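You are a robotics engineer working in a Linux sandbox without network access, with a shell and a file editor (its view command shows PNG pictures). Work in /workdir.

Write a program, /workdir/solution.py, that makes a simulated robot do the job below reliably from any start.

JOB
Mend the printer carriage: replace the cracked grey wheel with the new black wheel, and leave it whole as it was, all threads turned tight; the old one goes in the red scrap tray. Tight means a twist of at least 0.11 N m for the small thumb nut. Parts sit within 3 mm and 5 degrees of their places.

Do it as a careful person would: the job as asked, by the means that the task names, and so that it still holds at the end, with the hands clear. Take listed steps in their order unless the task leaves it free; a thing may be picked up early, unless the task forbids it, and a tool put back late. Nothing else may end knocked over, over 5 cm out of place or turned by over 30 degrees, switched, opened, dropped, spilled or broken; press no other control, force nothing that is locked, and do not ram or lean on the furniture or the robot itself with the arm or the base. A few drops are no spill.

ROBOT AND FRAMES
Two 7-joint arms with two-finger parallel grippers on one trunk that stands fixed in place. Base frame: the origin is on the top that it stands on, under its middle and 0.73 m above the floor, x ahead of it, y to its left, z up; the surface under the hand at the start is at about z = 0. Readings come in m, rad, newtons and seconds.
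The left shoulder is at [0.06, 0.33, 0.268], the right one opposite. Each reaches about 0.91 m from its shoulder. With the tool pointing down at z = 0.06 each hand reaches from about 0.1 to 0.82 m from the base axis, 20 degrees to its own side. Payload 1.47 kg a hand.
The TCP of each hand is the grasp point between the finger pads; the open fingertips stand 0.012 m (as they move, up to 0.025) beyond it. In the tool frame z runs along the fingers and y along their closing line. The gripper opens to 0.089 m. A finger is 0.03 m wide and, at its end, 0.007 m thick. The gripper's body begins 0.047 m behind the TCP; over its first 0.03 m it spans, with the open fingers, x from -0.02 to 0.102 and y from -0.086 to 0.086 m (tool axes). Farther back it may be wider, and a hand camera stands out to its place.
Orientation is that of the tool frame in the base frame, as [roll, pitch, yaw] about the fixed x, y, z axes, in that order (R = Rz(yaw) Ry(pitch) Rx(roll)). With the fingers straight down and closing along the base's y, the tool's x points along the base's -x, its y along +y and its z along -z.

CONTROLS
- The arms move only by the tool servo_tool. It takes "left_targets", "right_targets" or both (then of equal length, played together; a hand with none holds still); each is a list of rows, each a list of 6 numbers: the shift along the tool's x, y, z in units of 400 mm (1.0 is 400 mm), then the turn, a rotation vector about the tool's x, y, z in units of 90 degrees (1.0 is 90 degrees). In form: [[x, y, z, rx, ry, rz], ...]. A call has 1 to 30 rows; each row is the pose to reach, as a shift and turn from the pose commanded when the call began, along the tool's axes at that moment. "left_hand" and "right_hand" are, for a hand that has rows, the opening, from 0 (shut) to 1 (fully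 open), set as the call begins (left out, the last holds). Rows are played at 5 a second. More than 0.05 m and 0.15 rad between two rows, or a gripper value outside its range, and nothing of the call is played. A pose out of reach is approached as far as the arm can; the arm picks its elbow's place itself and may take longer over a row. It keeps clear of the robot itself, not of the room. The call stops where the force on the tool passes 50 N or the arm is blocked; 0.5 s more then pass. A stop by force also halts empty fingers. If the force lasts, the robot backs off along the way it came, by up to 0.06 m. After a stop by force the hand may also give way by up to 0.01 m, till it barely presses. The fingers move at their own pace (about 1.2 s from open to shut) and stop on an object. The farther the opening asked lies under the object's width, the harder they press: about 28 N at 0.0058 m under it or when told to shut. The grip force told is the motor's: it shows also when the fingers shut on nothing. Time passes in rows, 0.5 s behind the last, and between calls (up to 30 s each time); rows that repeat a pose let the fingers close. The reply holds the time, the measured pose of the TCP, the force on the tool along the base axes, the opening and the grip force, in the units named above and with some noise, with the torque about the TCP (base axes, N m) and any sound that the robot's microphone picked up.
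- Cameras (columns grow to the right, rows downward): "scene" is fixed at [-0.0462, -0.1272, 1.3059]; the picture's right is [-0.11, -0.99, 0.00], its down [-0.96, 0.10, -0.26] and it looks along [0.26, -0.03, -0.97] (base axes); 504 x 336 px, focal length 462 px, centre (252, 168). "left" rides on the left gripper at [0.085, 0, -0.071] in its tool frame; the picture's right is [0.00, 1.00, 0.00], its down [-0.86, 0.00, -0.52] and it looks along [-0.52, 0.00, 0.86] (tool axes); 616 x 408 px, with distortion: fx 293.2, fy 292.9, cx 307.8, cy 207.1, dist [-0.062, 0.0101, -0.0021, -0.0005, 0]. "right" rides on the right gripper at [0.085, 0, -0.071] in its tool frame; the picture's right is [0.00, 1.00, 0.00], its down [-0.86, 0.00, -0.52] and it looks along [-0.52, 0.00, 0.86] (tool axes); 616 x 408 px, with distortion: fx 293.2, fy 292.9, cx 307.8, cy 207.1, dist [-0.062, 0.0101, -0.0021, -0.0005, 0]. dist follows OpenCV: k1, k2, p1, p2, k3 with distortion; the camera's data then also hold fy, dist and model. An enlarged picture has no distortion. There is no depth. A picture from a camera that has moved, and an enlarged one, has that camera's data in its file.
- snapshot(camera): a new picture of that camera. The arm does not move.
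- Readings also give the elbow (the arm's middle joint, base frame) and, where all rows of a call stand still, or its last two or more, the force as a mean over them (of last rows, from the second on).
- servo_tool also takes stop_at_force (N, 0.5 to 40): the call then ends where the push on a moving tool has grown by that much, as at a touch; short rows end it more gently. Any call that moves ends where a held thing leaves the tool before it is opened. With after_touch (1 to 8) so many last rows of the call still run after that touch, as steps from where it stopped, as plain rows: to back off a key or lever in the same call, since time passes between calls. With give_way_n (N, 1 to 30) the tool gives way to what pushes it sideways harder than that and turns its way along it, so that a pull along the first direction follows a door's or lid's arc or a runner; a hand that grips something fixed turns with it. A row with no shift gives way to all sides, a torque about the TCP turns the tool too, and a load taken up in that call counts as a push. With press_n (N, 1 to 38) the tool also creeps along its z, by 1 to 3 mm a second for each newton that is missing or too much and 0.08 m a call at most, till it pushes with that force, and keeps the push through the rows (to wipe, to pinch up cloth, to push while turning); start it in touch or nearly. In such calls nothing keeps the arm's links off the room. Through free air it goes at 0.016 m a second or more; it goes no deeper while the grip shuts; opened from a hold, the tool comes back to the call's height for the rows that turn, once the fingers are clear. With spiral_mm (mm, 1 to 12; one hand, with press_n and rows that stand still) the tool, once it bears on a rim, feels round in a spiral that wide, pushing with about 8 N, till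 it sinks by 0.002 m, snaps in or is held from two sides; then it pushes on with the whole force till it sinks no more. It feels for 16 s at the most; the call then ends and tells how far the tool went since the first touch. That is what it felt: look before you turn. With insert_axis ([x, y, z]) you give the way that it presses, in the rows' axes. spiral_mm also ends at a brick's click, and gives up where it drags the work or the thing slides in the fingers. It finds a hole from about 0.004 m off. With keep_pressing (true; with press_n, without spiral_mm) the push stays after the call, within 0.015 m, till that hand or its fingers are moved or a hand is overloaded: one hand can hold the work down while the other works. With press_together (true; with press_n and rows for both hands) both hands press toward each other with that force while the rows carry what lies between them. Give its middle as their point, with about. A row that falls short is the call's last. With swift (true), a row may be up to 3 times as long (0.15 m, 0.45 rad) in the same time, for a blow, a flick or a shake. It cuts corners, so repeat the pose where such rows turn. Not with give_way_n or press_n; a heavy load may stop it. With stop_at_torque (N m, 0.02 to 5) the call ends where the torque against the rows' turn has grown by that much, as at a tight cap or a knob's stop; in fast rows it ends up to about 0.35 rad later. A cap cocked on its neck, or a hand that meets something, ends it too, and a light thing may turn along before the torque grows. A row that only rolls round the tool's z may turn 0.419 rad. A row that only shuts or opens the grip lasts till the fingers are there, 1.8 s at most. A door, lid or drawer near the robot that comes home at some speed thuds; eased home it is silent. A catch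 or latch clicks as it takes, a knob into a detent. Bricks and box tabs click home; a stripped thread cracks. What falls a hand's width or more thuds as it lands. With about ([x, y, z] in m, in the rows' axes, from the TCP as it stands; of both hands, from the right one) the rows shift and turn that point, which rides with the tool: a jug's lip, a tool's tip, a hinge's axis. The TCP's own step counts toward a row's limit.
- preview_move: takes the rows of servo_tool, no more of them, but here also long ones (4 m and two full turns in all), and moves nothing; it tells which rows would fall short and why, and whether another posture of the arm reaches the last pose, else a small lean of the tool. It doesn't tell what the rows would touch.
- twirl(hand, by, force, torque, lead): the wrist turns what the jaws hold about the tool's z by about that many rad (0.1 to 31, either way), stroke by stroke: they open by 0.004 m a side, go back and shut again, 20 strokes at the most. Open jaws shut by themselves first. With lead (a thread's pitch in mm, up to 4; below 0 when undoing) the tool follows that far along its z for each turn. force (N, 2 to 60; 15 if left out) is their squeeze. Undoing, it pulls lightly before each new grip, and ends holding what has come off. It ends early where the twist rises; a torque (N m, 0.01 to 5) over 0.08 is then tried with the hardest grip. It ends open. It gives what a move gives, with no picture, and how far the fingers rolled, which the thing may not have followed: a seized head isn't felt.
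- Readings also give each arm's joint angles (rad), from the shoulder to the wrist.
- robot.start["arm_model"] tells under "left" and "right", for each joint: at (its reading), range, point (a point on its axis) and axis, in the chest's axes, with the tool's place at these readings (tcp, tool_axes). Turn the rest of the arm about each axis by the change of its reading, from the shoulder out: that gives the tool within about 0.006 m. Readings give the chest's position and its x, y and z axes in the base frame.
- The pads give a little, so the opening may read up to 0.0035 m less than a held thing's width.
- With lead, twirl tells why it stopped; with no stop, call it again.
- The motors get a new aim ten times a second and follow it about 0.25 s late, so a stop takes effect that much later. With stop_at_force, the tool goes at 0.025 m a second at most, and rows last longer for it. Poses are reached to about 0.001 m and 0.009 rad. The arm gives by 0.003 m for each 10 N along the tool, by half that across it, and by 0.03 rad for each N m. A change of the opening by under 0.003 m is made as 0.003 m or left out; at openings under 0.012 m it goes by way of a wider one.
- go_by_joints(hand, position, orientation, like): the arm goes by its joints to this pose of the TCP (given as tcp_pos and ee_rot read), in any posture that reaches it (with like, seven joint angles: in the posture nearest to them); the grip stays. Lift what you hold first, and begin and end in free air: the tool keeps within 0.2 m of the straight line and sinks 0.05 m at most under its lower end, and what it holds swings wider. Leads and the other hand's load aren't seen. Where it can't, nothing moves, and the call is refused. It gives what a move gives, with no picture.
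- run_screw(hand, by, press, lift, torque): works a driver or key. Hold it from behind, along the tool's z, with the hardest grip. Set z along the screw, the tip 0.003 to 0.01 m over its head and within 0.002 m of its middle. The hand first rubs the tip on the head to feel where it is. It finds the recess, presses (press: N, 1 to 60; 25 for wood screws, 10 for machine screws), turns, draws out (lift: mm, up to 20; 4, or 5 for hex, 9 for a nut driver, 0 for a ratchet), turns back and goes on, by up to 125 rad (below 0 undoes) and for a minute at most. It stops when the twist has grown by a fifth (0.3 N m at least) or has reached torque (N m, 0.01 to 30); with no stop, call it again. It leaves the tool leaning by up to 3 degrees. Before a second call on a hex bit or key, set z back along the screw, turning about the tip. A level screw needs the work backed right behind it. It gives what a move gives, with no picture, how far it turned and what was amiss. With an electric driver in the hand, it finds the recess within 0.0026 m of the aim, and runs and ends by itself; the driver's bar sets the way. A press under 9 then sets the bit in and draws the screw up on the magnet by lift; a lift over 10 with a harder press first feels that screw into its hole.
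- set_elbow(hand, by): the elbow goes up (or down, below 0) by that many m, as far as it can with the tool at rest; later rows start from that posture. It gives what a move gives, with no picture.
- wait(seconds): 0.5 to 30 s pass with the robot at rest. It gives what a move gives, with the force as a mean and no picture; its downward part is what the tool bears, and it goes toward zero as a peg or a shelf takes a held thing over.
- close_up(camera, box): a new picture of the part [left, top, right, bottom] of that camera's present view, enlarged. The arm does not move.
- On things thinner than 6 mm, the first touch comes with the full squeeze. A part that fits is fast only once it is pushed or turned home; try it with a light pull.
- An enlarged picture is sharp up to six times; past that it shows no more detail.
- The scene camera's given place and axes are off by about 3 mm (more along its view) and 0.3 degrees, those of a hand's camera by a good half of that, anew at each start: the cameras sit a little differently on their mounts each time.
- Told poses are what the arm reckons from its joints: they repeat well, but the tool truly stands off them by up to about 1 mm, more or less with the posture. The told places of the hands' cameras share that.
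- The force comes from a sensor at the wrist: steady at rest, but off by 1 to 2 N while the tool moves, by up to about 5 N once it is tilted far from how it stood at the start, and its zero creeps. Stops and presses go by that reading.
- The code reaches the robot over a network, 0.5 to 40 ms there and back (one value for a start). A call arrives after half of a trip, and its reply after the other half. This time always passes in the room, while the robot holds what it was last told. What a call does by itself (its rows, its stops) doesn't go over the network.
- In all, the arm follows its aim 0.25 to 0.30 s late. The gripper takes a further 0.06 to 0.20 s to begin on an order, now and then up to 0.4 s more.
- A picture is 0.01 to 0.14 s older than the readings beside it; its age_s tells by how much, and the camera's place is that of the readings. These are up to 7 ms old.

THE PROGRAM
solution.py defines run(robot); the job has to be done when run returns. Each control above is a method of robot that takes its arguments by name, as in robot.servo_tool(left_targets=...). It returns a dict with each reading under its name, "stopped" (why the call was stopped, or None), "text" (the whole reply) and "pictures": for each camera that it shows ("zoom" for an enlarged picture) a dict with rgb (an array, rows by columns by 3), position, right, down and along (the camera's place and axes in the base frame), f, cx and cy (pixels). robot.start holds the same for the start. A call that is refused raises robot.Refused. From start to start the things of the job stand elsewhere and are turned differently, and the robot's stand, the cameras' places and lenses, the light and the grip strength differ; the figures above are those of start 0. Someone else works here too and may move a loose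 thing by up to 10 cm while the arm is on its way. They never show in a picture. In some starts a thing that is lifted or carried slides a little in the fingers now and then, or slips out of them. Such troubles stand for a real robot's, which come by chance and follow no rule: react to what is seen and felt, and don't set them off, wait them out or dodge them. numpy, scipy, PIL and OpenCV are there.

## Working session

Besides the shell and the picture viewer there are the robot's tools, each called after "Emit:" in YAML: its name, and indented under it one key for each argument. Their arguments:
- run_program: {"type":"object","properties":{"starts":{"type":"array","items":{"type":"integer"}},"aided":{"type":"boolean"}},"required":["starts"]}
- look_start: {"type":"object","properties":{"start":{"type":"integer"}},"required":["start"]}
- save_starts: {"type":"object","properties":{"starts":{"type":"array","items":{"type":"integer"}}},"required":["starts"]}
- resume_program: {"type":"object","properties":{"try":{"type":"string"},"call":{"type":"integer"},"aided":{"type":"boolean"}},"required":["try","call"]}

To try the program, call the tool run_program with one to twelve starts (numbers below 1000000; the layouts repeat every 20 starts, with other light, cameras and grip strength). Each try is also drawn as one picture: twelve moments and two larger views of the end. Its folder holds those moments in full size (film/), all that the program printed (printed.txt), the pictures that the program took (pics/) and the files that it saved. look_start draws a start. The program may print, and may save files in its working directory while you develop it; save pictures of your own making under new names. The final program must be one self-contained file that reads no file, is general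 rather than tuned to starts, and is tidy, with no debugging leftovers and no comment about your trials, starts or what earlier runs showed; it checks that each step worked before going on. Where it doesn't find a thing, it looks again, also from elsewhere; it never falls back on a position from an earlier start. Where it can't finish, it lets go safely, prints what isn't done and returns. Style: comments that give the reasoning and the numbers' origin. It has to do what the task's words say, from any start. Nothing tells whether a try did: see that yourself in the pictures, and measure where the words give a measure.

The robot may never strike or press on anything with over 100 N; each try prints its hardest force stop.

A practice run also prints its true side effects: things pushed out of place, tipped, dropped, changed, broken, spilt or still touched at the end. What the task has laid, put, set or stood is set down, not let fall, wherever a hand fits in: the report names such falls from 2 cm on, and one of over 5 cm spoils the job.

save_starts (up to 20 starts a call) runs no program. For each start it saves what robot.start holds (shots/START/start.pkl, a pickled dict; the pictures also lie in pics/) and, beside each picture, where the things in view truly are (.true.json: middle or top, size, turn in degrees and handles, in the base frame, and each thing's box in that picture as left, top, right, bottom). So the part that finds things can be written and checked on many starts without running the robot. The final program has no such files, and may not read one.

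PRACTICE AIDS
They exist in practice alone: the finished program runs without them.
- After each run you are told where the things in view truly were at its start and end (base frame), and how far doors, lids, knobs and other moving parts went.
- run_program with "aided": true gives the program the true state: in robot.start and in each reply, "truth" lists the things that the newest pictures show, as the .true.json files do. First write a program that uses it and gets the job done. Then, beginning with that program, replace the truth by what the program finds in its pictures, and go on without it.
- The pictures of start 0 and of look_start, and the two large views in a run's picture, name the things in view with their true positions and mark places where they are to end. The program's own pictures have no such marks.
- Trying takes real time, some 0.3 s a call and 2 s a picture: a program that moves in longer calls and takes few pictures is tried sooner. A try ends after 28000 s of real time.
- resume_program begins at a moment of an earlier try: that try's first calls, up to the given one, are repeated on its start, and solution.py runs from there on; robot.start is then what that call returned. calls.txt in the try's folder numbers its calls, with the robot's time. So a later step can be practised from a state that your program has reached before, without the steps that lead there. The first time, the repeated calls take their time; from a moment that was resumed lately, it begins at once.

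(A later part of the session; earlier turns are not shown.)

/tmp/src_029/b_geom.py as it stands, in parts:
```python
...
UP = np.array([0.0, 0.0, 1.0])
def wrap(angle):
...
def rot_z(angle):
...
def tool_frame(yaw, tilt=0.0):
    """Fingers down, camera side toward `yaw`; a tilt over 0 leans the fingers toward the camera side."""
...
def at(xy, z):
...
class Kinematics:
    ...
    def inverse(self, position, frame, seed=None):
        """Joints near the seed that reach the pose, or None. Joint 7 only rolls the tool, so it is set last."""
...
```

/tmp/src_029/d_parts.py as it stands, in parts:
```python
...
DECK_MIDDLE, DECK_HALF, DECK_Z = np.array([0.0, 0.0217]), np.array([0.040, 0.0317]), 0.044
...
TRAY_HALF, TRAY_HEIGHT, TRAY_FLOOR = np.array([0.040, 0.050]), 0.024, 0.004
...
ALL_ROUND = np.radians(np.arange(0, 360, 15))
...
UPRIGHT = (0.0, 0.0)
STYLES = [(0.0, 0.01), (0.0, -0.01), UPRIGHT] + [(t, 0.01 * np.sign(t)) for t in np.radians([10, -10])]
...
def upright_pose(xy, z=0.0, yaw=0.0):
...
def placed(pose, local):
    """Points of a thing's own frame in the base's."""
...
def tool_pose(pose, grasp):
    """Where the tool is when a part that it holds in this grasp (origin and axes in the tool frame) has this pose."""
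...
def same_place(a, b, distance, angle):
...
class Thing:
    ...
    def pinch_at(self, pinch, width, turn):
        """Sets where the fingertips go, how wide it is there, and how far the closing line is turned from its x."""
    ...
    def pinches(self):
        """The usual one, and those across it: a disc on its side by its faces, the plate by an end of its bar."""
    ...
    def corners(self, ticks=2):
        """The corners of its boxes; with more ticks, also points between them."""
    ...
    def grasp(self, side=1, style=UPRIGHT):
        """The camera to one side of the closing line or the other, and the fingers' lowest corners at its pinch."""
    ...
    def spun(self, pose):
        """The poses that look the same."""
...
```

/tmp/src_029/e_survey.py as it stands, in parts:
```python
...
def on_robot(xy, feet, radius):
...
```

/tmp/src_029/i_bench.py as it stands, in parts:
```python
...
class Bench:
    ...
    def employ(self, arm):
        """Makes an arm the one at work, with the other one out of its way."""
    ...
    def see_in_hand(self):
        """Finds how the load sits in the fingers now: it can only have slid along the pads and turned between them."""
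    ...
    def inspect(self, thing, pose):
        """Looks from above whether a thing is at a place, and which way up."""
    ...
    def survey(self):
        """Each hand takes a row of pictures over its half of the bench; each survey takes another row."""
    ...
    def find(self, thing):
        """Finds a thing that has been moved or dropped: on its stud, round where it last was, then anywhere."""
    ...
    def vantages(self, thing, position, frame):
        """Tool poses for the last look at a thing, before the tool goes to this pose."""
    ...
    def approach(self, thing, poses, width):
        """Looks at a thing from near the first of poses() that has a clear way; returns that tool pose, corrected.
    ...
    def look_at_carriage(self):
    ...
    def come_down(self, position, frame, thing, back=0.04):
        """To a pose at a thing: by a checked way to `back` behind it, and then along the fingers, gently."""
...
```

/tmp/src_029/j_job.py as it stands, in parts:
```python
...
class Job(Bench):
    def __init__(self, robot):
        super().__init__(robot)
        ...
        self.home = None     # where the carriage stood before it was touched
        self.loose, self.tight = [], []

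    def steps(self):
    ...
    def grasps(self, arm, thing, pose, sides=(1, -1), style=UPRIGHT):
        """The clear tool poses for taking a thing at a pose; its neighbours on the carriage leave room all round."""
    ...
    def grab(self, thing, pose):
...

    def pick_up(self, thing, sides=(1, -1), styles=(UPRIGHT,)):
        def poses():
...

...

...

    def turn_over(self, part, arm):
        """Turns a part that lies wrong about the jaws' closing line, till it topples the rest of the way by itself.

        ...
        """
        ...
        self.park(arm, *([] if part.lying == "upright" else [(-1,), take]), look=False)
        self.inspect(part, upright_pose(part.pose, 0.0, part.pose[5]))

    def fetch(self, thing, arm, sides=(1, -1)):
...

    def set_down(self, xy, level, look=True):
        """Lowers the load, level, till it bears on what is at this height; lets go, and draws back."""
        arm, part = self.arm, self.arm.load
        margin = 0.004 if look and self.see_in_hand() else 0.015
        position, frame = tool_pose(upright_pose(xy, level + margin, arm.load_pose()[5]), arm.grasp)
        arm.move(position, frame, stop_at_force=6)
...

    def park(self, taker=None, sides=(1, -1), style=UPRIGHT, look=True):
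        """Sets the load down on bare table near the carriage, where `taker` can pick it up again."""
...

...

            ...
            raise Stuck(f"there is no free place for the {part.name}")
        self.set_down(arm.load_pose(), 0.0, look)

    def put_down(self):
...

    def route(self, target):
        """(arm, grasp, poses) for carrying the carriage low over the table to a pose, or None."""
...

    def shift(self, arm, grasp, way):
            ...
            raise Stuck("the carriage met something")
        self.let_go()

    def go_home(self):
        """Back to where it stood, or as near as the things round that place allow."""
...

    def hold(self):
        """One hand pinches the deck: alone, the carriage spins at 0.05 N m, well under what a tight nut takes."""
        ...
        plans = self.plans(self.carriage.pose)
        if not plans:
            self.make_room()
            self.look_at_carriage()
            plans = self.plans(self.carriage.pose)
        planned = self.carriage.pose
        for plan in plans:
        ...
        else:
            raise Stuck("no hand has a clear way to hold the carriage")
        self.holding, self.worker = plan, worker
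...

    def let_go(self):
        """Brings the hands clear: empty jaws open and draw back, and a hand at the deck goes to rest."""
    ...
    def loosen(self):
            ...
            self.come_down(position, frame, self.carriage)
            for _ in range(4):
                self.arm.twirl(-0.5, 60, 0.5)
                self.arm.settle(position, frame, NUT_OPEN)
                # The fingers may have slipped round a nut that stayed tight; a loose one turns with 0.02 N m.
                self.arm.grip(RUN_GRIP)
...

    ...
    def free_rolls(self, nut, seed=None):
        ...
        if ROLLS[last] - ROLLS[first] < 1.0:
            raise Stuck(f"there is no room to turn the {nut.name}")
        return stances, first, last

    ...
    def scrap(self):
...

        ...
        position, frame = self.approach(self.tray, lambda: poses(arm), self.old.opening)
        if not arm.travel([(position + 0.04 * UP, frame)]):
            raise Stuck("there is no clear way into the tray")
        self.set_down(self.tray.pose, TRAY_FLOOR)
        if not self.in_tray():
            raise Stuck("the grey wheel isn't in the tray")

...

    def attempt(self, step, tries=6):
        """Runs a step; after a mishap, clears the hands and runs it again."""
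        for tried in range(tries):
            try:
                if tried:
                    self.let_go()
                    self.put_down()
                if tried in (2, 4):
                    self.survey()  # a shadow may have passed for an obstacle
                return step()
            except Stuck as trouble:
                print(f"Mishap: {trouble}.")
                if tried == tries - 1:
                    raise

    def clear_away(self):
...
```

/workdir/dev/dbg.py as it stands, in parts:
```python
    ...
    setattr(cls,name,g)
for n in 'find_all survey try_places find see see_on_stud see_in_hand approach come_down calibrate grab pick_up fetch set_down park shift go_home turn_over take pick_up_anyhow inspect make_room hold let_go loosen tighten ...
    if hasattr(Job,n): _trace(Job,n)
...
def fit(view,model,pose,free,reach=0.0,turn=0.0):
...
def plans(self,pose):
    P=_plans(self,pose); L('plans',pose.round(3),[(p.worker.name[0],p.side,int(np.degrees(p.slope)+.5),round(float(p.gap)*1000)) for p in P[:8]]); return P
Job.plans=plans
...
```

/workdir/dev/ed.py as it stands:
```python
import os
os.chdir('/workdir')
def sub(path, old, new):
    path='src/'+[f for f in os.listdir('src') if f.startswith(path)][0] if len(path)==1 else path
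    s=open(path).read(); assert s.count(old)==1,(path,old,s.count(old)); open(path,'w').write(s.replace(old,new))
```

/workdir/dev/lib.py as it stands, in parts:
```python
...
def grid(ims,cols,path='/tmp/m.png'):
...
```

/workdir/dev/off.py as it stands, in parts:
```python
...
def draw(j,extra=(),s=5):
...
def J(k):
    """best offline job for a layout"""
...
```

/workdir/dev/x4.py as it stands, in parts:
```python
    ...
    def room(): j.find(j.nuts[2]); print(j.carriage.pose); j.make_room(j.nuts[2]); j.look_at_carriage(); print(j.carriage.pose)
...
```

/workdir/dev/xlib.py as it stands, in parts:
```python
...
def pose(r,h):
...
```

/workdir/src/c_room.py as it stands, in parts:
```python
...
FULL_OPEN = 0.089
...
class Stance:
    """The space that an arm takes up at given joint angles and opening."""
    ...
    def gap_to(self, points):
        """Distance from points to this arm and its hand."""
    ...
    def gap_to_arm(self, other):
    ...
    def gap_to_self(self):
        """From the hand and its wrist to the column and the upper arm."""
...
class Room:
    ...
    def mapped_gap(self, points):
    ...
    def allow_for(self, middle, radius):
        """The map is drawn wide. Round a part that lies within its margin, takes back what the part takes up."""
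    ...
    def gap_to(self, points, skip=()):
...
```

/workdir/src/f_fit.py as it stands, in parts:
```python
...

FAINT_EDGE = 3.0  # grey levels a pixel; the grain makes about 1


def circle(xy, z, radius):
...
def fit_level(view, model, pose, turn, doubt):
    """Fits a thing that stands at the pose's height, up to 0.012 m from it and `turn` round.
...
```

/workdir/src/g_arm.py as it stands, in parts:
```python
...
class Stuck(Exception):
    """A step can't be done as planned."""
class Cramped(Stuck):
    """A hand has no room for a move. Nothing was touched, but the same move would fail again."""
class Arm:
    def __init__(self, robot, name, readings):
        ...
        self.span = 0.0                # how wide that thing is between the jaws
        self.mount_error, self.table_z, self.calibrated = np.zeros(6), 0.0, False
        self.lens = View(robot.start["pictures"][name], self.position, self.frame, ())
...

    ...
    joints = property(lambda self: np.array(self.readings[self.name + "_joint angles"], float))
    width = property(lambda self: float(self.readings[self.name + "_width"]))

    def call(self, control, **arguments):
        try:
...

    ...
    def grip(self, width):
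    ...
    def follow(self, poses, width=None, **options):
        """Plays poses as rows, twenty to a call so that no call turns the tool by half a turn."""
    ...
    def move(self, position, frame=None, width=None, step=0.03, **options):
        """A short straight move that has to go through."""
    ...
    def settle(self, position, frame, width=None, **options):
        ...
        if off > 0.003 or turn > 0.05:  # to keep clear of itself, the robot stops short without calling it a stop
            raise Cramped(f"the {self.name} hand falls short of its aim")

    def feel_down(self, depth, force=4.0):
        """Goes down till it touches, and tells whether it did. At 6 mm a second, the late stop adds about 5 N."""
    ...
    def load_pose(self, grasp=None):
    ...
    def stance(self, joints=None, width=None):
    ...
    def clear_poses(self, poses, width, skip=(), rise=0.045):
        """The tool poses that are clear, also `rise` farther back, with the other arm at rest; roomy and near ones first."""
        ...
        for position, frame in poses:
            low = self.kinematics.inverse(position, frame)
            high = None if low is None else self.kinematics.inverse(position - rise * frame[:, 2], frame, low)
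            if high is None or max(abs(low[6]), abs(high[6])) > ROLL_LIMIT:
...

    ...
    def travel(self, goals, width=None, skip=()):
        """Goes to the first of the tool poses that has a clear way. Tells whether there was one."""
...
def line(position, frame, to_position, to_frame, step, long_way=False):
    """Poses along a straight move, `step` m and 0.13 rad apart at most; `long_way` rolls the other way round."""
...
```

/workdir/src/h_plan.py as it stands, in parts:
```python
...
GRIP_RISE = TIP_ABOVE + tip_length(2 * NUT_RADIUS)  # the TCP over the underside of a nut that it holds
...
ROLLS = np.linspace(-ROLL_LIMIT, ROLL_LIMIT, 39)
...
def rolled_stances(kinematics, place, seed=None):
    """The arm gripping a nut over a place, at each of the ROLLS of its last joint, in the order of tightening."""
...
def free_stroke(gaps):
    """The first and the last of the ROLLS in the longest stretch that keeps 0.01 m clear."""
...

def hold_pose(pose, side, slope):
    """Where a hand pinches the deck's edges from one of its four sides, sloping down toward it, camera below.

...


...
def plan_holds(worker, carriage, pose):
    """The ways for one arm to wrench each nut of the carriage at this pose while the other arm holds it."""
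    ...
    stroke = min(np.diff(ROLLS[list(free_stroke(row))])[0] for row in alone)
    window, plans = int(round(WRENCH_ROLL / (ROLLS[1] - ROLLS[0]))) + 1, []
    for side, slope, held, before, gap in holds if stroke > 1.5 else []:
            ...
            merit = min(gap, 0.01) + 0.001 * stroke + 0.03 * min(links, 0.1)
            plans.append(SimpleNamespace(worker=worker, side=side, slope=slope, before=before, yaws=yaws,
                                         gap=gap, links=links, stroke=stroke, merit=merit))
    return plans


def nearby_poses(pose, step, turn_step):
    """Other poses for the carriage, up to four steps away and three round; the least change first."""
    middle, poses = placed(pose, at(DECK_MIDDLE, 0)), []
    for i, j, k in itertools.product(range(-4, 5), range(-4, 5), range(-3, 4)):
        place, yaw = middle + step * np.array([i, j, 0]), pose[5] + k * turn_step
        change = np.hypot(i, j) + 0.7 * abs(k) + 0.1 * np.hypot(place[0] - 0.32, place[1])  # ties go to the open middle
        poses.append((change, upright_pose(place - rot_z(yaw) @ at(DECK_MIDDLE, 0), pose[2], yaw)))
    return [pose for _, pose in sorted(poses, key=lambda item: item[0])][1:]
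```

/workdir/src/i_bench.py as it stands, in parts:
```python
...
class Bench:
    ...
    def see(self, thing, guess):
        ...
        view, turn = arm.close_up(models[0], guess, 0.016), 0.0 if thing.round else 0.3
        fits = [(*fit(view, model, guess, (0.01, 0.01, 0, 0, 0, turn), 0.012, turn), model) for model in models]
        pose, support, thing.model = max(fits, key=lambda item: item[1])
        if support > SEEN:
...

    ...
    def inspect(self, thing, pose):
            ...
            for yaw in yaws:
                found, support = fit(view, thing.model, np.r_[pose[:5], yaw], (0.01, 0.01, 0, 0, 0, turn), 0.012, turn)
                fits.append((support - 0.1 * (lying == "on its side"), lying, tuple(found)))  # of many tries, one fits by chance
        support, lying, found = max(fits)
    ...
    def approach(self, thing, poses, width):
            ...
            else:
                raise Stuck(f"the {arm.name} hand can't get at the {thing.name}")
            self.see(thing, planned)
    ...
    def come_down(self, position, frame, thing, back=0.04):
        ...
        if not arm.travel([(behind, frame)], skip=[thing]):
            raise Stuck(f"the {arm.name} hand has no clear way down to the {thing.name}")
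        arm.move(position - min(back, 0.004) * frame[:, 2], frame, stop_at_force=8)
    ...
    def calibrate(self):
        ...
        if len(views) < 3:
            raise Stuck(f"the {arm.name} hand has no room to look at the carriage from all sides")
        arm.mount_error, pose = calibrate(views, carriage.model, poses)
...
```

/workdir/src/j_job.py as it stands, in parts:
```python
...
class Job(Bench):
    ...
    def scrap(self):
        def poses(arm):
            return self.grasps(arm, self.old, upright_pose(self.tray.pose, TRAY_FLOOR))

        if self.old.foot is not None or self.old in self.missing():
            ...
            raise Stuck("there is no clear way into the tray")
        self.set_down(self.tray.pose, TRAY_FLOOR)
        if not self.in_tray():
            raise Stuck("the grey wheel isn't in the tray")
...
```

```bash
cd /workdir; python - <<'E'
exec(open('/workdir/dev/ed.py').read())
sub('f','''FAINT_EDGE = 3.0  # grey levels a pixel; the grain makes about 1
''','''FAINT_EDGE = 3.0     # grey levels a pixel; the grain makes about 1
MOUNT_DOUBT = 0.003  # how far a hand's camera may sit off its told place along its view
''')
sub('g','''    width = property(lambda self: float(self.readings[self.name + "_width"]))
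''','''    width = property(lambda self: float(self.readings[self.name + "_width"]))
    doubt = property(lambda self: 0.0 if self.calibrated else MOUNT_DOUBT)
''')
sub('i','''        fits = [(*fit(view, model, guess, (0.01, 0.01, 0, 0, 0, turn), 0.012, turn), model) for model in models]
''','''        fits = [(*fit_level(view, model, guess, turn, arm.doubt), model) for model in models]
''')
sub('i','''                found, support = fit(view, thing.model, np.r_[pose[:5], yaw], (0.01, 0.01, 0, 0, 0, turn), 0.012, turn)
''','''                found, support = fit_level(view, thing.model, np.r_[pose[:5], yaw], turn, self.arm.doubt)
''')
sub('i','''        for _ in range(4):
            self.find(thing) if thing.pose is None else None
            arm, planned = self.arm, thing.pose
''','''        lying = thing.lying
        for _ in range(4):
            if thing.pose is None:
                self.find(thing)
            if thing.lying != lying:
                raise Stuck(f"the {thing.name} now lies {thing.lying}")
            arm, planned = self.arm, thing.pose
''')
sub('i','''raise Stuck(f"the {arm.name} hand can't get at the {thing.name}")''','''raise Cramped(f"the {arm.name} hand can't get at the {thing.name}")''')
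sub('i','''raise Stuck(f"the {arm.name} hand has no clear way down''','''raise Cramped(f"the {arm.name} hand has no clear way down''')
sub('i','''raise Stuck(f"the {arm.name} hand has no room to look''','''raise Cramped(f"the {arm.name} hand has no room to look''')
# ---- job: picking up
s=open('src/j_job.py').read()
a=s.index('    def pick_up(self'); b=s.index('    def turn_over(')
s=s[:a]+'''    def pick_up(self, thing, arm, sides=(1, -1), style=UPRIGHT):
        """Picks a thing up from the table. Tells whether the hand had room for that."""
        def poses():
            return self.grasps(arm, thing, thing.pose, sides, style)

        if not poses():
            return False
        self.employ(arm)
        try:
            position, frame = self.approach(thing, poses, thing.opening)
            self.come_down(position, frame, thing, 0.035)
        except Cramped:
            self.let_go()
            return False
        self.grab(thing, thing.pose)
        arm.move(position + 0.01 * UP - 0.03 * frame[:, 2])
        return True

    def pick_up_anyhow(self, thing, arms):
        """Picks a thing up in the plainest grasp that is clear."""
        self.room.allow_for(placed(thing.pose, thing.pinch), thing.width / 2)
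        try:
            for pinch, style, arm in itertools.product(thing.pinches(), STYLES, arms):
                thing.pinch_at(*pinch)
                if self.pick_up(thing, arm, style=style):
                    return
        finally:
            thing.pinch_at(*thing.usual_pinch)
        if thing.gap_to(placed(self.carriage.pose, self.carriage.corners(5))).min() < 0.03:
            self.make_room(thing)
        raise Stuck(f"neither hand gets at the {thing.name}")

    def take(self, thing, arm, sides, style):
        """Picks a thing up in a certain grasp; by way of a better place if it lies awkwardly for that."""
        for _ in range(3):
            if self.pick_up(thing, arm, sides, style):
                return
            self.pick_up_anyhow(thing, (arm, arm.other))
            self.park(arm, sides, style)
        raise Stuck(f"the {arm.name} hand doesn't get at the {thing.name}")

'''+s[b:]
a=s.index('    def route(self'); b=s.index('    def hold(self')
s=s[:a]+'''    def route(self, target, holds):
        """(hold, poses) for carrying the carriage low over the table to a pose by one of some holds, or None."""
        carriage, start = self.carriage, self.carriage.pose
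        change = np.r_[(target - start)[:2], 0, 0, 0, wrap(target[5] - start[5])]
        across = np.array([-change[1], change[0], 0, 0, 0, 0])
        for bend in (0, 1, -1, 2, -2) if np.linalg.norm(across) > 0.06 else (0,):  # straight, else in a bow
            way = [start + k * change + bend * k * (1 - k) * across for k in np.linspace(0, 1, 9)]
            gaps = [self.room.gap_to(placed(pose, carriage.corners(5)), [carriage]).min() for pose in way]
            if min(gaps) < min(0.01, gaps[0], max(gaps[-1], 0)) - 0.002:
                continue
            for hold in holds:
                arm, poses = hold[0], [tool_pose(pose, carriage.grasp(*hold[1:])) for pose in way]
                if all(arm.clear_poses([pose], FULL_OPEN, [carriage], 0.07) for pose in poses) and arm.clear_poses(
                        self.vantages(carriage, *poses[0]), FULL_OPEN, rise=0.0):
                    if np.ptp([arm.kinematics.inverse(*pose)[6] for pose in poses]) < np.pi:
                        return hold, way
        return None

    def shift(self, arm, grasp, way):
        """Carries the carriage along a route, 0.004 m over the table."""
        carriage = self.carriage
        self.employ(arm)
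        position, frame = self.approach(carriage, lambda: [tool_pose(carriage.pose, grasp)], FULL_OPEN)
        if not same_place(carriage.pose, way[0], 0.015, 0.15):
            raise Stuck("the carriage was moved")
        self.home = carriage.pose if self.home is None else self.home
        self.come_down(position, frame, carriage, 0.06)
        self.grab(carriage, carriage.pose)
        stops = [arm.aim, (position + 0.004 * UP, frame)]
        stops += [tool_pose(upright_pose(pose, arm.table_z + 0.004, pose[5]), arm.grasp) for pose in way[1:]]
        if arm.follow([pose for a, b in zip(stops, stops[1:]) for pose in line(*a, *b, 0.01)], stop_at_force=8):
            raise Stuck("the carriage met something")
        self.let_go()

    def carry_to(self, targets, suits=lambda pose: True):
        """Shifts the carriage to the first of some poses that suits and has a route. Tells whether there was one."""
        # Close to an arm's column, the wrist has to lean away: over the carriage's front, where nothing stands high.
        arms = sorted(self.arms, key=lambda arm: -arm.side * self.carriage.pose[1])
        holds = [(arm, side, style) for side, style in ((1, UPRIGHT), (-1, UPRIGHT), (1, (0.35, 0.0))) for arm in arms]
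        for target in targets:
            route = self.route(target, holds)
            while route and suits(target):
                hold, way = route
                try:
                    self.shift(hold[0], self.carriage.grasp(*hold[1:]), way)
                    self.look_at_carriage()
                    return True
                except Cramped:
                    self.let_go()
                    holds.remove(hold)
                route = self.route(target, holds)
        return False

    def go_home(self):
        """Back to where it stood, or as near as the things round that place allow."""
        self.look_at_carriage()
        if not same_place(self.carriage.pose, self.home, 0.015, 0.2):
            near = itertools.takewhile(lambda pose: same_place(pose, self.home, 0.04, 0.4), nearby_poses(self.home, 0.015, 0.17))
            self.carry_to([self.home, *near])
        if not same_place(self.carriage.pose, self.home, 0.04, 0.45):
            raise Stuck("the carriage isn't back in its place")

    def plans(self, pose):
        """Plans for holding the carriage at a pose. An arm that also gets at the wheel and the tray is the better worker."""
        plans = []
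        for arm in self.arms:
            bonus = 0.002 * arm.calibrated + 0.002 * sum(
                arm.kinematics.inverse(at(thing.pose, GRIP_RISE), tool_frame(0)) is not None
                for thing in (self.new, self.tray) if thing.pose is not None)
            plans += [(plan.merit + bonus + plan.roomy, plan) for plan in plan_holds(arm, self.carriage, pose)]
        return [plan for _, plan in sorted(plans, key=lambda item: -item[0])]

    def make_room(self, beside=None):
        """Shifts the carriage to the nearest roomy place, where a hand also gets at a thing that lies beside it.

        Failing that, to any other place where it can be held. Tells whether it did.
        """
        def free(pose):
            shell = placed(pose, self.carriage.corners(5))
            return (self.room.gap_to(shell, [self.carriage]).min() > 0.015 and not on_robot(pose[None, :2], self.feet, 0.15)[0]
                    and not (beside and beside.gap_to(shell).min() < 0.04)
                    and not any(same_place(pose, tight, 0.04, 0.4) for tight in self.cramped))

        def plans(pose):
            return [plan for arm in arms for plan in plan_holds(arm, self.carriage, pose)]

        self.find(self.carriage)
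        self.cramped.append(self.carriage.pose)
        arms, poses = [self.worker] if self.worker else self.arms, list(filter(free, nearby_poses(self.carriage.pose, 0.05, 0.5)))
        open_poses = (pose for pose in poses if any(room_to_swing(arm, self.carriage, pose) for arm in arms))
        return (self.carry_to(itertools.islice(open_poses, 80), lambda pose: any(plan.roomy for plan in plans(pose)))
                or self.carry_to(poses[:80], plans))

'''+s[b:]
open('src/j_job.py','w').write(s)
sub('j','''        self.loose, self.tight = [], []
''','''        self.cramped = []    # poses at which the hands lacked room for it
        self.loose, self.tight = [], []
''')
sub('j','''        if not plans:
            self.make_room()
            self.look_at_carriage()
            plans = self.plans(self.carriage.pose)
''','''        if not any(plan.roomy for plan in plans):
            self.make_room()
            plans = self.plans(self.carriage.pose)
''')
sub('j','''raise Stuck("no hand has a clear way to hold the carriage")''','''raise Cramped("no hand has a clear way to hold the carriage")''')
sub('j','''raise Stuck(f"there is no room to turn the {nut.name}")''','''raise Cramped(f"there is no room to turn the {nut.name}")''')
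sub('j','''        self.inspect(part, upright_pose(part.pose, 0.0, part.pose[5]))
''','''        self.let_go()
        self.inspect(part, upright_pose(part.pose, 0.0, part.pose[5]))
''')
sub('j','''        margin = 0.004 if look and self.see_in_hand() else 0.015
''','''        margin = 0.004 + 2 * arm.doubt if look and self.see_in_hand() else 0.015
''')
sub('j','''    def attempt(self, step, tries=6):
        """Runs a step; after a mishap, clears the hands and runs it again."""
        for tried in range(tries):
            try:
                if tried:
                    self.let_go()
                    self.put_down()
                if tried in (2, 4):
                    self.survey()  # a shadow may have passed for an obstacle
                return step()
            except Stuck as trouble:
                print(f"Mishap: {trouble}.")
                if tried == tries - 1:
                    raise
''','''    def attempt(self, step, tries=9):
        """Runs a step; after a mishap, clears the hands and runs it again."""
        cramped = False
        for tried in range(tries):
            try:
                if tried:
                    self.let_go()
                    self.put_down()
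                if tried in (2, 5):
                    self.survey()  # a shadow may have passed for an obstacle
                if cramped and len(self.tight) < len(self.nuts):
                    self.make_room()
                return step()
            except Stuck as trouble:
                print(f"Mishap: {trouble}.")
                cramped = isinstance(trouble, Cramped)
                if tried == tries - 1:
                    raise
''')
# ---- plan
sub('h','''def hold_pose(pose''','''def room_to_swing(arm, carriage, pose):
    """Whether an arm has long strokes all round a pose.

    Running a nut swings the carriage about that nut, which takes the studs up to 0.07 m from its first middle.
    """
    middle, other = placed(pose, at(DECK_MIDDLE, 0)), arm.other.stance(arm.other.rest_joints)
    for angle in ALL_ROUND[::4]:
        stances = rolled_stances(arm.kinematics, middle + 0.07 * rot_z(angle)[:, 0])
        first, last = free_stroke([min(arm.room.gap(stance, [carriage]), stance.gap_to_arm(other)) for stance in stances])
        if ROLLS[last] - ROLLS[first] < 2.5:
            return False
    return True


def hold_pose(pose''')
sub('h','''            plans.append(SimpleNamespace(worker=worker, side=side, slope=slope, before=before, yaws=yaws,
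                                         gap=gap, links=links, stroke=stroke, merit=merit))
    return plans
''','''            roomy = swings and gap > 0.006 and links > 0.028 and stroke > 2.5
            plans.append(SimpleNamespace(worker=worker, side=side, slope=slope, before=before, yaws=yaws,
                                         gap=gap, merit=merit, roomy=bool(roomy)))
    return plans
''')
sub('h','''    window, plans = int(''','''    swings = room_to_swing(worker, carriage, pose)
    window, plans = int(''')
E
sed -n 1,200p dev/dbg.py | grep -n "pick_up\|plans" | cut -c1-120; grep -n "self.find(self.carriage)" src/*.py
```

```text
28:for n in 'find_all survey try_places find see see_on_stud see_in_hand approach come_down calibrate grab pick_up fetch
54:_plans=Job.plans
55:def plans(self,pose):
56:    P=_plans(self,pose); L('plans',pose.round(3),[(p.worker.name[0],p.side,int(np.degrees(p.slope)+.5),round(float(p.
57:Job.plans=plans
src/j_job.py:259:        self.find(self.carriage)
src/j_job.py:533:            self.find(self.carriage)
```

```bash
cd /workdir; python - <<'E'
exec(open('/workdir/dev/ed.py').read())
sub('h','''"""Other poses for the carriage, up to four steps away and three round; the least change first."""''',
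'''"""Other poses for the carriage, up to four steps away and three round; the least change first.

    A step of 0.05 m toward the open middle of the bench counts half.
    """''')
sub('h','''        change = np.hypot(i, j) + 0.7 * abs(k) + 0.1 * np.hypot(place[0] - 0.32, place[1])  # ties go to the open middle
''','''        change = np.hypot(i, j) + 0.7 * abs(k) + 10 * np.hypot(place[0] - 0.3, place[1])
''')
sub('j','''            near = itertools.takewhile(lambda pose: same_place(pose, self.home, 0.04, 0.4), nearby_poses(self.home, 0.015, 0.17))
''','''            near = [pose for pose in nearby_poses(self.home, 0.015, 0.17) if same_place(pose, self.home, 0.035, 0.36)]
''')
sub('j','''        def poses(arm):
            return self.grasps(arm, self.old, upright_pose(self.tray.pose, TRAY_FLOOR))
''','''        def poses(arm):  # in the tray's middle, else as near one of its ends or corners as the open fingers allow
            spots = placed(self.tray.pose, [(x, y, 0) for x in (0, 0.016, -0.016) for y in (0, 0.026, -0.026)])
            return next(filter(None, (self.grasps(arm, self.old, upright_pose(spot, TRAY_FLOOR)) for spot in spots)), [])
''')
sub('j','''        self.set_down(self.tray.pose, TRAY_FLOOR)
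''','''        self.set_down(arm.load_pose(), TRAY_FLOOR)
''')
sub('dev/dbg.py',"round(float(p.gap)*1000)) for p in P[:8]]","round(float(p.gap)*1000),'R'*p.roomy) for p in P[:6]]")
sub('dev/dbg.py',"inspect make_room hold","inspect make_room carry_to hold")
E
cat > dev/t24.py <<'E'
exec(open('/workdir/dev/off.py').read())
for k in map(int,sys.argv[1:]):
    j=J(k); t=time.time(); P=j.plans(j.carriage.pose); p0=j.carriage.pose.copy(); j.home=p0
    f=lambda P:[(p.worker.name[0],p.side,int(p.gap*1000),'R'*p.roomy) for p in P[:2]]
    s=f'{k} {p0[[0,1,5]].round(2)} {f(P)}'
    if not any(p.roomy for p in P):
        j.find=lambda t:None; j.look_at_carriage=lambda:None; used=[]
        def shift(arm,grasp,way): j.carriage.pose=way[-1]; used.append(arm.name[0])
        j.shift=shift
        ok=j.make_room(); s+=f' -> {ok} {(j.carriage.pose)[[0,1,5]].round(2)} {f(j.plans(j.carriage.pose))} {time.time()-t:.0f}s'
        try: j.go_home(); s+=f' home {(j.carriage.pose-p0)[[0,1,5]].round(2)} {used}'
        except Stuck as e: s+=' '+str(e)
    spots=placed(j.tray.pose, [(x, y, 0) for x in (0, 0.016, -0.016) for y in (0, 0.026, -0.026)])
    s+=' tray '+' '.join(''.join('x' if j.grasps(a,j.old,upright_pose(p,TRAY_FLOOR)) else '.' for p in spots) for a in j.arms)
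    print(s,flush=True)
E
(python dev/t24.py 0 1 2 3 4 5 6 7 8 9 > /tmp/a.txt 2>&1 &  python dev/t24.py 10 11 12 13 14 15 16 17 18 19 > /tmp/b.txt 2>&1; wait); cat /tmp/a.txt /tmp/b.txt
```

```text
0 [ 0.3  -0.1  -0.56] [('r', 0, 10, 'R'), ('r', 0, 10, 'R')] tray x........ x........
1 [ 0.2  -0.02 -0.86] [('r', 2, 10, 'R'), ('l', 3, 6, 'R')] tray x........ x........
2 [ 0.55 -0.02  2.95] [('r', 1, 8, 'R'), ('r', 2, 10, 'R')] tray xxxx..x.. xxxx..x..
3 [ 0.34 -0.09 -2.23] [('r', 1, 8, 'R'), ('r', 1, 7, 'R')] tray xxxx..x.. xxxx..x..
4 [ 0.25 -0.3   5.99] [('l', 1, 4, '')] -> True [ 0.3  -0.2   5.99] [('r', 0, 10, 'R'), ('r', 0, 10, '')] 19s home [0. 0. 0.] ['l', 'l'] tray x........ x........
5 [ 0.32 -0.19  5.41] [('r', 0, 10, 'R'), ('r', 0, 10, 'R')] tray xxxx..x.. ..xx.....
6 [ 0.33 -0.16  4.41] [('r', 1, 8, ''), ('r', 1, 8, '')] -> True [ 0.28 -0.11  4.41] [('l', 1, 7, 'R'), ('r', 0, 10, 'R')] 9s home [0. 0. 0.] ['r', 'r'] tray x........ x........
7 [ 0.19 -0.08 -0.96] [('l', 3, 6, 'R')] tray x........ x........
8 [ 0.27 -0.28 -1.15] [('l', 0, 10, ''), ('r', 0, 10, '')] -> True [ 0.27 -0.17 -1.65] [('l', 2, 10, 'R'), ('l', 2, 10, 'R')] 24s home [0. 0. 0.] ['r', 'r'] tray ......... .........
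9 [ 0.38 -0.09 -2.79] [('r', 2, 10, 'R'), ('l', 2, 10, 'R')] tray xxxx..x.. xxxx..x..
10 [ 0.2  -0.24  3.3 ] [] -> False [ 0.2  -0.24  3.3 ] [] 55s home [0. 0. 0.] [] tray x........ x........
11 [ 0.15  0.   -1.57] [('l', 3, 7, ''), ('r', 3, 6, '')] -> True [ 0.2   0.01 -2.07] [('r', 3, 6, 'R'), ('r', 3, 6, 'R')] 19s home [ 0. -0.  0.] ['l', 'l'] tray xxxx..x.. xxxx..x..
12 [ 0.37 -0.1   5.29] [('r', 0, 4, '')] -> True [ 0.36 -0.08  4.79] [('r', 0, 10, 'R'), ('r', 0, 10, 'R')] 10s home [0. 0. 0.] ['r', 'r'] tray x........ x........
13 [ 0.22 -0.07  5.49] [('l', 3, 7, 'R'), ('r', 0, 4, '')] tray xxxx..x.. xxxx..x..
14 [ 0.12 -0.12  4.71] [] -> True [ 0.17 -0.07  4.71] [('r', 0, 10, 'R'), ('r', 0, 10, 'R')] 12s home [0. 0. 0.] ['r', 'r'] tray x........ x........
15 [ 0.29 -0.15  4.47] [('l', 2, 10, 'R'), ('l', 2, 10, 'R')] tray x..x..... .........
16 [0.21 0.16 3.91] [] -> True [0.26 0.16 3.91] [('l', 2, 10, 'R'), ('l', 2, 10, 'R')] 17s home [0. 0. 0.] ['l', 'l'] tray xxxx..x.. xxxx..x..
17 [ 0.35 -0.09  4.13] [('l', 2, 9, ''), ('l', 2, 7, '')] -> True [ 0.3  -0.04  4.13] [('r', 0, 8, 'R'), ('r', 0, 8, 'R')] 13s home [0. 0. 0.] ['r', 'r'] tray ......... .........
18 [ 0.28 -0.1   4.8 ] [('l', 2, 10, 'R'), ('l', 2, 10, 'R')] tray ......... .........
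19 [ 0.29 -0.23  4.58] [('r', 0, 10, ''), ('r', 0, 10, '')] -> True [ 0.29 -0.18  4.58] [('r', 0, 10, 'R'), ('r', 0, 10, 'R')] 13s home [0. 0. 0.] ['r', 'r'] tray ......... x........
```

```bash
cd /workdir; cat > dev/t25.py <<'E'
exec(open('/workdir/dev/off.py').read())
ims=[]
for k in (8,17,18,19,15,10):
    j=J(k); ims.append(draw(j,s=4)[100:,100:460])
    print(k,j.tray.pose.round(3))
    for a in j.arms:
        o=a.other.stance(a.other.rest_joints); best=[]
        for p in j.old.spun(upright_pose(j.tray.pose,TRAY_FLOOR)):
            pos,F=tool_pose(p,j.old.grasp()); q=a.kinematics.inverse(pos,F)
            if q is None: continue
            s=Stance(a.kinematics,q,j.old.opening); c,r=s.centres[s.trunk:],s.radii[s.trunk:]
            g=[j.room.mapped_gap(s.points).min(),j.tray.gap_to(s.points).min(),j.carriage.gap_to(s.points).min(),j.new.gap_to(s.points).min(),(j.room.gap_to(c)-r).min(),s.gap_to_self(),s.gap_to_arm(o),j.room.gap(s)]
            best.append((min(g),np.array(g)*1000))
        print('  ',a.name,'map tray carr new links self other all', max(best,key=lambda x:x[0])[1].round() if best else None)
grid(ims,3)
E
python dev/t25.py
```

```text
8 [ 0.16  -0.177  0.     0.     0.     1.676]
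   left map tray carr new links self other all [171.   7.  43.  55. 115. 293.  15.   7.]
   right map tray carr new links self other all None
17 [ 0.197 -0.265  0.     0.     0.     0.733]
   left map tray carr new links self other all [170.   6. 112. 102. 109. 316. -13.   6.]
   right map tray carr new links self other all None
18 [ 0.215 -0.281  0.     0.     0.     0.105]
   left map tray carr new links self other all [ 83.   7.  54.  73. 107. 320. -15.   7.]
   right map tray carr new links self other all None
19 [ 0.301 -0.359  0.     0.     0.     1.676]
   left map tray carr new links self other all None
   right map tray carr new links self other all [ 92.   7.   9. 129.  97.  67. 390.   7.]
15 [ 0.129 -0.149  0.     0.     0.     1.885]
   left map tray carr new links self other all [227.   7.  53. 180.  79. 277.  16.   7.]
   right map tray carr new links self other all None
10 [ 0.237 -0.093  0.     0.     0.     1.99 ]
   left map tray carr new links self other all [119.   7.  28. 126. 128. 260.  97.   7.]
   right map tray carr new links self other all [111.   7.  48. 132. 128. 119. 279.   7.]
```

View /tmp/m.png

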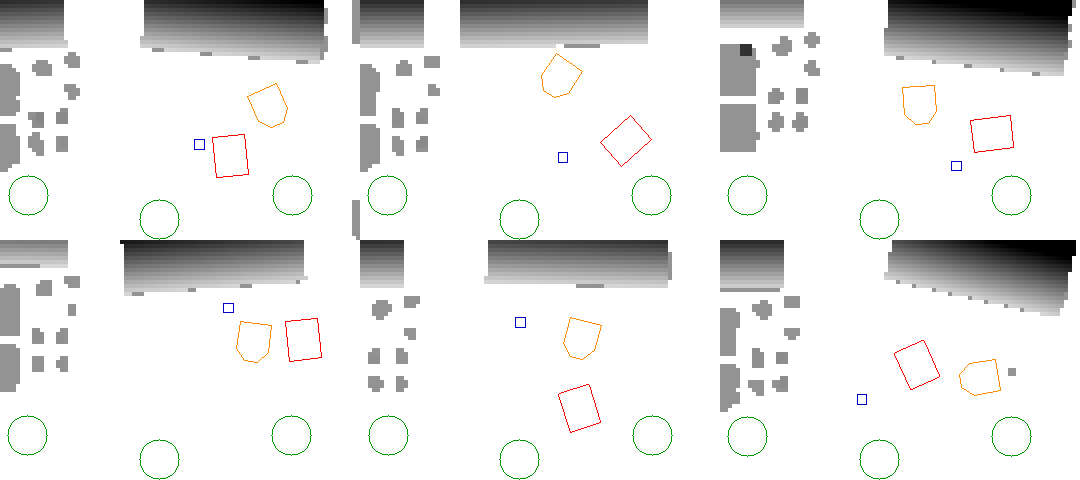

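```bash
cd /workdir; python dev/lg.py 29 50 51 80 -v | grep -v "^.. fit" | cut -c1-150 | head -24; cat > dev/t26.py <<'E'
exec(open('/workdir/dev/off.py').read())
for k in (10,4,14):
  j=J(k); c=j.carriage; print(k,c.pose)
  for a in j.arms:
    o=a.other.stance(a.other.rest_joints)
    for side in (1,-1):
      out=[]
      for tilt in (0,0.2,0.35,0.5,-0.2,-0.35):
        pos,F=tool_pose(c.pose,c.grasp(side,(tilt,0.0))); g=[]
        for up in (0,0.07):
            q=a.kinematics.inverse(pos-up*F[:,2],F)
            if q is None: g.append(None); continue
            s=Stance(a.kinematics,q,FULL_OPEN); g.append((round(j.room.gap(s,[c])*1000),round(s.gap_to_arm(o)*1000),round(float(q[6]),1)))
        out.append((tilt,g))
      print(a.name,side,out)
E
python dev/t26.py
```

```text
51 plans [ 0.201 -0.24   0.     0.     0.     3.293] []
51 > make_room 
51 plans [ 0.212 -0.241  0.     0.     0.     2.793] []
51 plans [ 0.251 -0.24   0.     0.     0.     3.293] []
51 plans [ 0.221 -0.247  0.     0.     0.     2.293] []
51 plans [ 0.151 -0.19   0.     0.     0.     3.293] []
51 plans [ 0.251 -0.29   0.     0.     0.     3.293] []
51 plans [ 0.191 -0.194  0.     0.     0.     3.793] []
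51 plans [ 0.262 -0.241  0.     0.     0.     2.793] []
51 plans [ 0.241 -0.244  0.     0.     0.     3.793] []
51 plans [ 0.212 -0.291  0.     0.     0.     2.793] []
51 plans [ 0.301 -0.24   0.     0.     0.     3.293] []
51 plans [ 0.225 -0.256  0.     0.     0.     1.793] []
51 plans [ 0.262 -0.191  0.     0.     0.     2.793] []
51 plans [ 0.162 -0.191  0.     0.     0.     2.793] []
51 plans [ 0.141 -0.194  0.     0.     0.     3.793] []
51 plans [ 0.262 -0.291  0.     0.     0.     2.793] []
51 plans [ 0.301 -0.19   0.     0.     0.     3.293] []
51 plans [ 0.301 -0.29   0.     0.     0.     3.293] [('r', 1, 42, 8), ('r', 1, 42, 8)]
51 > shift  left ([-0.0211  0.      0.0558], <yaw 90 z [ 0.34  0.   -0.94]>) <9>
52 # go r  P 330.4,-489.6,360.2 -90 F 0.0,-0.1,-0.1 T 0.0 w 0.0887  
53 # go l  P 191.7,-175.0,360.0 -81 F -0.2,-0.4,0.2 T 0.03 w 0.0887  
54 # se l hand=1.0 n=1 P 190.7,-176.1,359.8 -81 F -0.1,-0.2,0.3 T 0.02 w 0.0887  
55 # se l hand=1.0 n=7 P 191.6,-175.9,149.5 -81 F -0.3,0.0,0.7 T 0.04 w 0.0887  
10 [ 0.203 -0.241  0.     0.     0.     3.303]
left 1 [(0, [(46, -10, -0.1), (79, -18, -0.1)]), (0.2, [(65, -12, -0.1), (93, -16, -0.1)]), (0.35, [(72, -1, -0.2), (103, -2, -0.2)]), (0.5, [(73, 19, -0.3), (96, 19, -0.3)]), (-0.2, [(32, -14, -0.1), (68, -18, -0.1)]), (-0.35, [(22, -17, -0.1), (60, -11, -0.1)])]
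left -1 [(0, [(51, -10, 3.1), (79, -18, 3.1)]), (0.2, [(40, -14, 3.1), (68, -18, 3.1)]), (0.35, [(32, -17, 3.1), (60, -11, 3.1)]), (0.5, [None, None]), (-0.2, [(65, -12, 3.0), (93, -16, 3.0)]), (-0.35, [(66, -1, 3.0), (103, -2, 3.0)])]
right 1 [(0, [None, None]), (0.2, [None, (47, 347, 2.2)]), (0.35, [None, (60, 296, 2.4)]), (0.5, [(48, 288, 2.6), (74, 249, 2.6)]), (-0.2, [None, None]), (-0.35, [None, None])]
right -1 [(0, [None, None]), (0.2, [None, None]), (0.35, [None, None]), (0.5, [None, None]), (-0.2, [None, (47, 322, -0.9)]), (-0.35, [None, (60, 296, -0.7)])]
4 [ 0.249 -0.303  0.     0.     0.     5.989]
left 1 [(0, [(85, 7, 2.6), (120, 15, 2.6)]), (0.2, [(84, -6, 2.6), (72, 13, 2.6)]), (0.35, [None, None]), (0.5, [None, None]), (-0.2, [(84, 29, 2.4), (147, 24, 2.4)]), (-0.35, [(82, 42, 2.2), (147, 39, 2.2)])]
left -1 [(0, [(85, 7, -0.6), (120, 15, -0.6)]), (0.2, [(84, 29, -0.7), (147, 24, -0.7)]), (0.35, [(82, 42, -0.9), (148, 39, -0.9)]), (0.5, [(79, 54, -1.2), (141, 58, -1.2)]), (-0.2, [(84, -6, -0.5), (72, 13, -0.5)]), (-0.35, [None, None])]
right 1 [(0, [None, (57, 409, -1.1)]), (0.2, [None, None]), (0.35, [None, None]), (0.5, [None, None]), (-0.2, [(40, 409, -0.8), (79, 392, -0.8)]), (-0.35, [(60, 391, -0.6), (93, 366, -0.7)])]
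right -1 [(0, [None, (57, 409, 2.0)]), (0.2, [(40, 409, 2.3), (79, 392, 2.3)]), (0.35, [(60, 391, 2.5), (93, 366, 2.5)]), (0.5, [(80, 373, 2.6), (105, 340, 2.6)]), (-0.2, [None, None]), (-0.35, [None, None])]
14 [ 0.125 -0.118  0.     0.     0.     4.708]
left 1 [(0, [(43, 30, 1.4), (51, 14, 1.4)]), (0.2, [(29, 30, 1.8), (38, 11, 1.7)]), (0.35, [(19, 28, 2.0), (20, 10, 1.9)]), (0.5, [(8, 32, 2.2), (-10, 17, 2.1)]), (-0.2, [(53, 35, 1.1), (67, 30, 1.1)]), (-0.35, [(55, 48, 0.9), (77, 47, 1.0)])]
left -1 [(0, [(43, 30, -1.7), (51, 14, -1.7)]), (0.2, [(53, 35, -2.1), (67, 30, -2.0)]), (0.35, [(55, 48, -2.2), (77, 47, -2.2)]), (0.5, [(58, 66, -2.4), (86, 66, -2.3)]), (-0.2, [(29, 30, -1.4), (38, 11, -1.4)]), (-0.35, [(19, 28, -1.1), (20, 10, -1.2)])]
right 1 [(0, [(44, 255, 1.3), (51, 235, 1.3)]), (0.2, [None, (38, 234, 1.6)]), (0.35, [None, (31, 233, 1.8)]), (0.5, [(10, 254, 2.1), (27, 235, 2.0)]), (-0.2, [(53, 256, 0.9), (67, 239, 1.0)]), (-0.35, [(55, 259, 0.7), (77, 246, 0.8)])]
right -1 [(0, [(43, 255, -1.9), (51, 235, -1.9)]), (0.2, [(53, 256, -2.2), (67, 239, -2.2)]), (0.35, [(55, 259, -2.4), (77, 246, -2.4)]), (0.5, [(58, 263, -2.6), (86, 254, -2.5)]), (-0.2, [None, (38, 234, -1.6)]), (-0.35, [None, (31, 233, -1.3)])]
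```

```bash
cd /workdir; python - <<'E'
exec(open('/workdir/dev/ed.py').read())
sub('j','''        holds = [(arm, side, style) for side, style in ((1, UPRIGHT), (-1, UPRIGHT), (1, (0.35, 0.0))) for arm in arms]
''','''        grasps = (1, UPRIGHT), (-1, UPRIGHT), (1, (0.35, 0.0)), (1, (0.52, -0.006))
        holds = [(arm, side, style) for side, style in grasps for arm in arms]
''')
sub('g','''        self.mount_error, self.table_z, self.calibrated =''','''        self.barred = []               # tool poses that the robot wouldn't go to
        self.mount_error, self.table_z, self.calibrated =''')
sub('g','''            raise Cramped(f"the {self.name} hand falls short of its aim")
''','''            self.barred.append((position, frame))
            raise Cramped(f"the {self.name} hand falls short of its aim")
''')
sub('g','''            low = self.kinematics.inverse(position, frame)
            high =''','''            if any(np.linalg.norm(position - p) < 0.02 and frame[:, 2] @ f[:, 2] > np.cos(0.12) for p, f in self.barred):
                continue
            low = self.kinematics.inverse(position, frame)
            high =''')
s=open('src/j_job.py').read()
a=s.index('    def set_down(self'); b=s.index('    def park(')
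s=s[:a]+'''    def lower(self, margin, level):
        """Lowers the load from about `margin` over a level till it bears there; lets go, and draws back."""
        arm, part = self.arm, self.arm.load
        if not arm.feel_down(margin + 0.012):
            raise Stuck(f"there is nothing to bear the {part.name}")
        pose, arm.load = arm.load_pose(), None
        part.pose = upright_pose(pose, np.clip(pose[2], level - 0.0015, level + 0.0015), pose[5])
        arm.grip(part.opening)
        arm.shift(-0.04 * arm.frame[:, 2])

'''+s[b:]
open('src/j_job.py','w').write(s)
sub('j','''        self.set_down(arm.load_pose(), 0.0, look)
''','''        # It may have slid or turned in the fingers; once that is seen, it can be levelled and brought nearer.
        place = arm.load_pose()
        margin = 0.004 + 2 * arm.doubt if look and self.see_in_hand() else 0.015
        arm.move(*tool_pose(upright_pose(place, margin, arm.load_pose()[5]), arm.grasp), stop_at_force=6)
        self.lower(margin, 0.0)
''')
sub('j','''        def poses(arm):  # in the tray's middle, else as near one of its ends or corners as the open fingers allow
            spots = placed(self.tray.pose, [(x, y, 0) for x in (0, 0.016, -0.016) for y in (0, 0.026, -0.026)])
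            return next(filter(None, (self.grasps(arm, self.old, upright_pose(spot, TRAY_FLOOR)) for spot in spots)), [])
''','''        def poses(arm):
            """Over the tray's middle. Close to a shoulder the hand has to lean, and sets the wheel down edge first."""
            middle = upright_pose(self.tray.pose, TRAY_FLOOR)
            choices = (self.grasps(arm, self.old, middle, style=(tilt, 0.0)) for tilt in (0, 0.2, -0.2, 0.35, -0.35, 0.5, -0.5))
            return next(filter(None, choices), [])
''')
sub('j','''        if not arm.travel([(position + 0.04 * UP, frame)]):
            raise Stuck("there is no clear way into the tray")
        self.set_down(arm.load_pose(), TRAY_FLOOR)
''','''        self.come_down(position - 0.014 * frame[:, 2], frame, self.tray, 0.03)
        self.lower(0.014, TRAY_FLOOR)
''')
sub('dev/dbg.py',"fetch set_down park","fetch lower park")
sub('dev/t24.py',"""    s+=' tray '+' '.join(''.join('x' if j.grasps(a,j.old,upright_pose(p,TRAY_FLOOR)) else '.' for p in spots) for a in j.arms)
""","""    def ok(a,t):
        G=j.grasps(a,j.old,upright_pose(j.tray.pose,TRAY_FLOOR),style=(t,0.0))
        return '.' if not G else 'x' if any(a.clear_poses(j.vantages(j.tray,*g),0.024,rise=0.0) for g in G) else 'v'
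    s+=' tray '+' '.join(''.join(ok(a,t) for t in (0, 0.2, -0.2, 0.35, -0.35, 0.5, -0.5)) for a in j.arms)
""")
E
(python dev/t24.py 8 10 15 0 > /tmp/a.txt 2>&1 &  python dev/t24.py 17 18 19 4 5 > /tmp/b.txt 2>&1; wait); cat /tmp/a.txt /tmp/b.txt
```

```text
8 [ 0.27 -0.28 -1.15] [('l', 0, 10, ''), ('r', 0, 10, '')] -> True [ 0.27 -0.17 -1.65] [('l', 2, 10, 'R'), ('l', 2, 10, 'R')] 23s home [0. 0. 0.] ['r', 'r'] tray .xxxxxx .xxxxxx
10 [ 0.2  -0.24  3.3 ] [] -> True [ 0.27 -0.2   2.3 ] [('r', 2, 9, ''), ('r', 2, 9, '')] 57s home [0. 0. 0.] ['l', 'l'] tray xxxxxxx xxxxxxx
15 [ 0.29 -0.15  4.47] [('l', 2, 10, 'R'), ('l', 2, 10, 'R')] tray vxxxxxx .xxxxxx
0 [ 0.3  -0.1  -0.56] [('r', 0, 10, 'R'), ('r', 0, 10, 'R')] tray xxxxxxx xxxxxxx
17 [ 0.35 -0.09  4.13] [('l', 2, 9, ''), ('l', 2, 7, '')] -> True [ 0.3  -0.04  4.13] [('r', 0, 8, 'R'), ('r', 0, 8, 'R')] 12s home [0. 0. 0.] ['r', 'r'] tray .xxxxxx ...xxxx
18 [ 0.28 -0.1   4.8 ] [('l', 2, 10, 'R'), ('l', 2, 10, 'R')] tray .xxxxxx ...xxxx
19 [ 0.29 -0.23  4.58] [('r', 0, 10, ''), ('r', 0, 10, '')] -> True [ 0.29 -0.18  4.58] [('r', 0, 10, 'R'), ('r', 0, 10, 'R')] 14s home [0. 0. 0.] ['r', 'r'] tray .xx.... xxxxxxx
4 [ 0.25 -0.3   5.99] [('l', 1, 4, '')] -> True [ 0.3  -0.2   5.99] [('r', 0, 10, 'R'), ('r', 0, 10, '')] 18s home [0. 0. 0.] ['l', 'l'] tray xxxxxxx xxxxxxx
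5 [ 0.32 -0.19  5.41] [('r', 0, 10, 'R'), ('r', 0, 10, 'R')] tray xxxxxxx .xxxxxx
```

```bash
cd /workdir; cat > dev/t27.py <<'E'
exec(open('/workdir/dev/off.py').read())
j=J(10); c=j.carriage; p0=c.pose
arms=j.arms[::-1]; holds=[(a,s,st) for s,st in ((1, UPRIGHT), (-1, UPRIGHT), (1, (0.35, 0.0)), (1, (0.52, -0.006))) for a in arms]
n=0
for i,p in enumerate(nearby_poses(p0,0.05,0.5)):
    shell=placed(p,c.corners(5))
    if j.room.gap_to(shell,[c]).min()<0.015 or on_robot(p[None,:2],j.feet,0.15)[0]: continue
    sw=[a.name[0] for a in j.arms if room_to_swing(a,c,p)]
    if not sw: continue
    r=j.route(p,holds); P=j.plans(p)
    print(i,p[[0,1,5]].round(2),sw,r and (r[0][0].name[0],r[0][2]),[(x.worker.name[0],x.side,int(x.gap*1000),'R'*x.roomy) for x in P[:2]],flush=True); n+=1
    if n>34: break
E
python dev/t27.py
```

```text
(no output)
```

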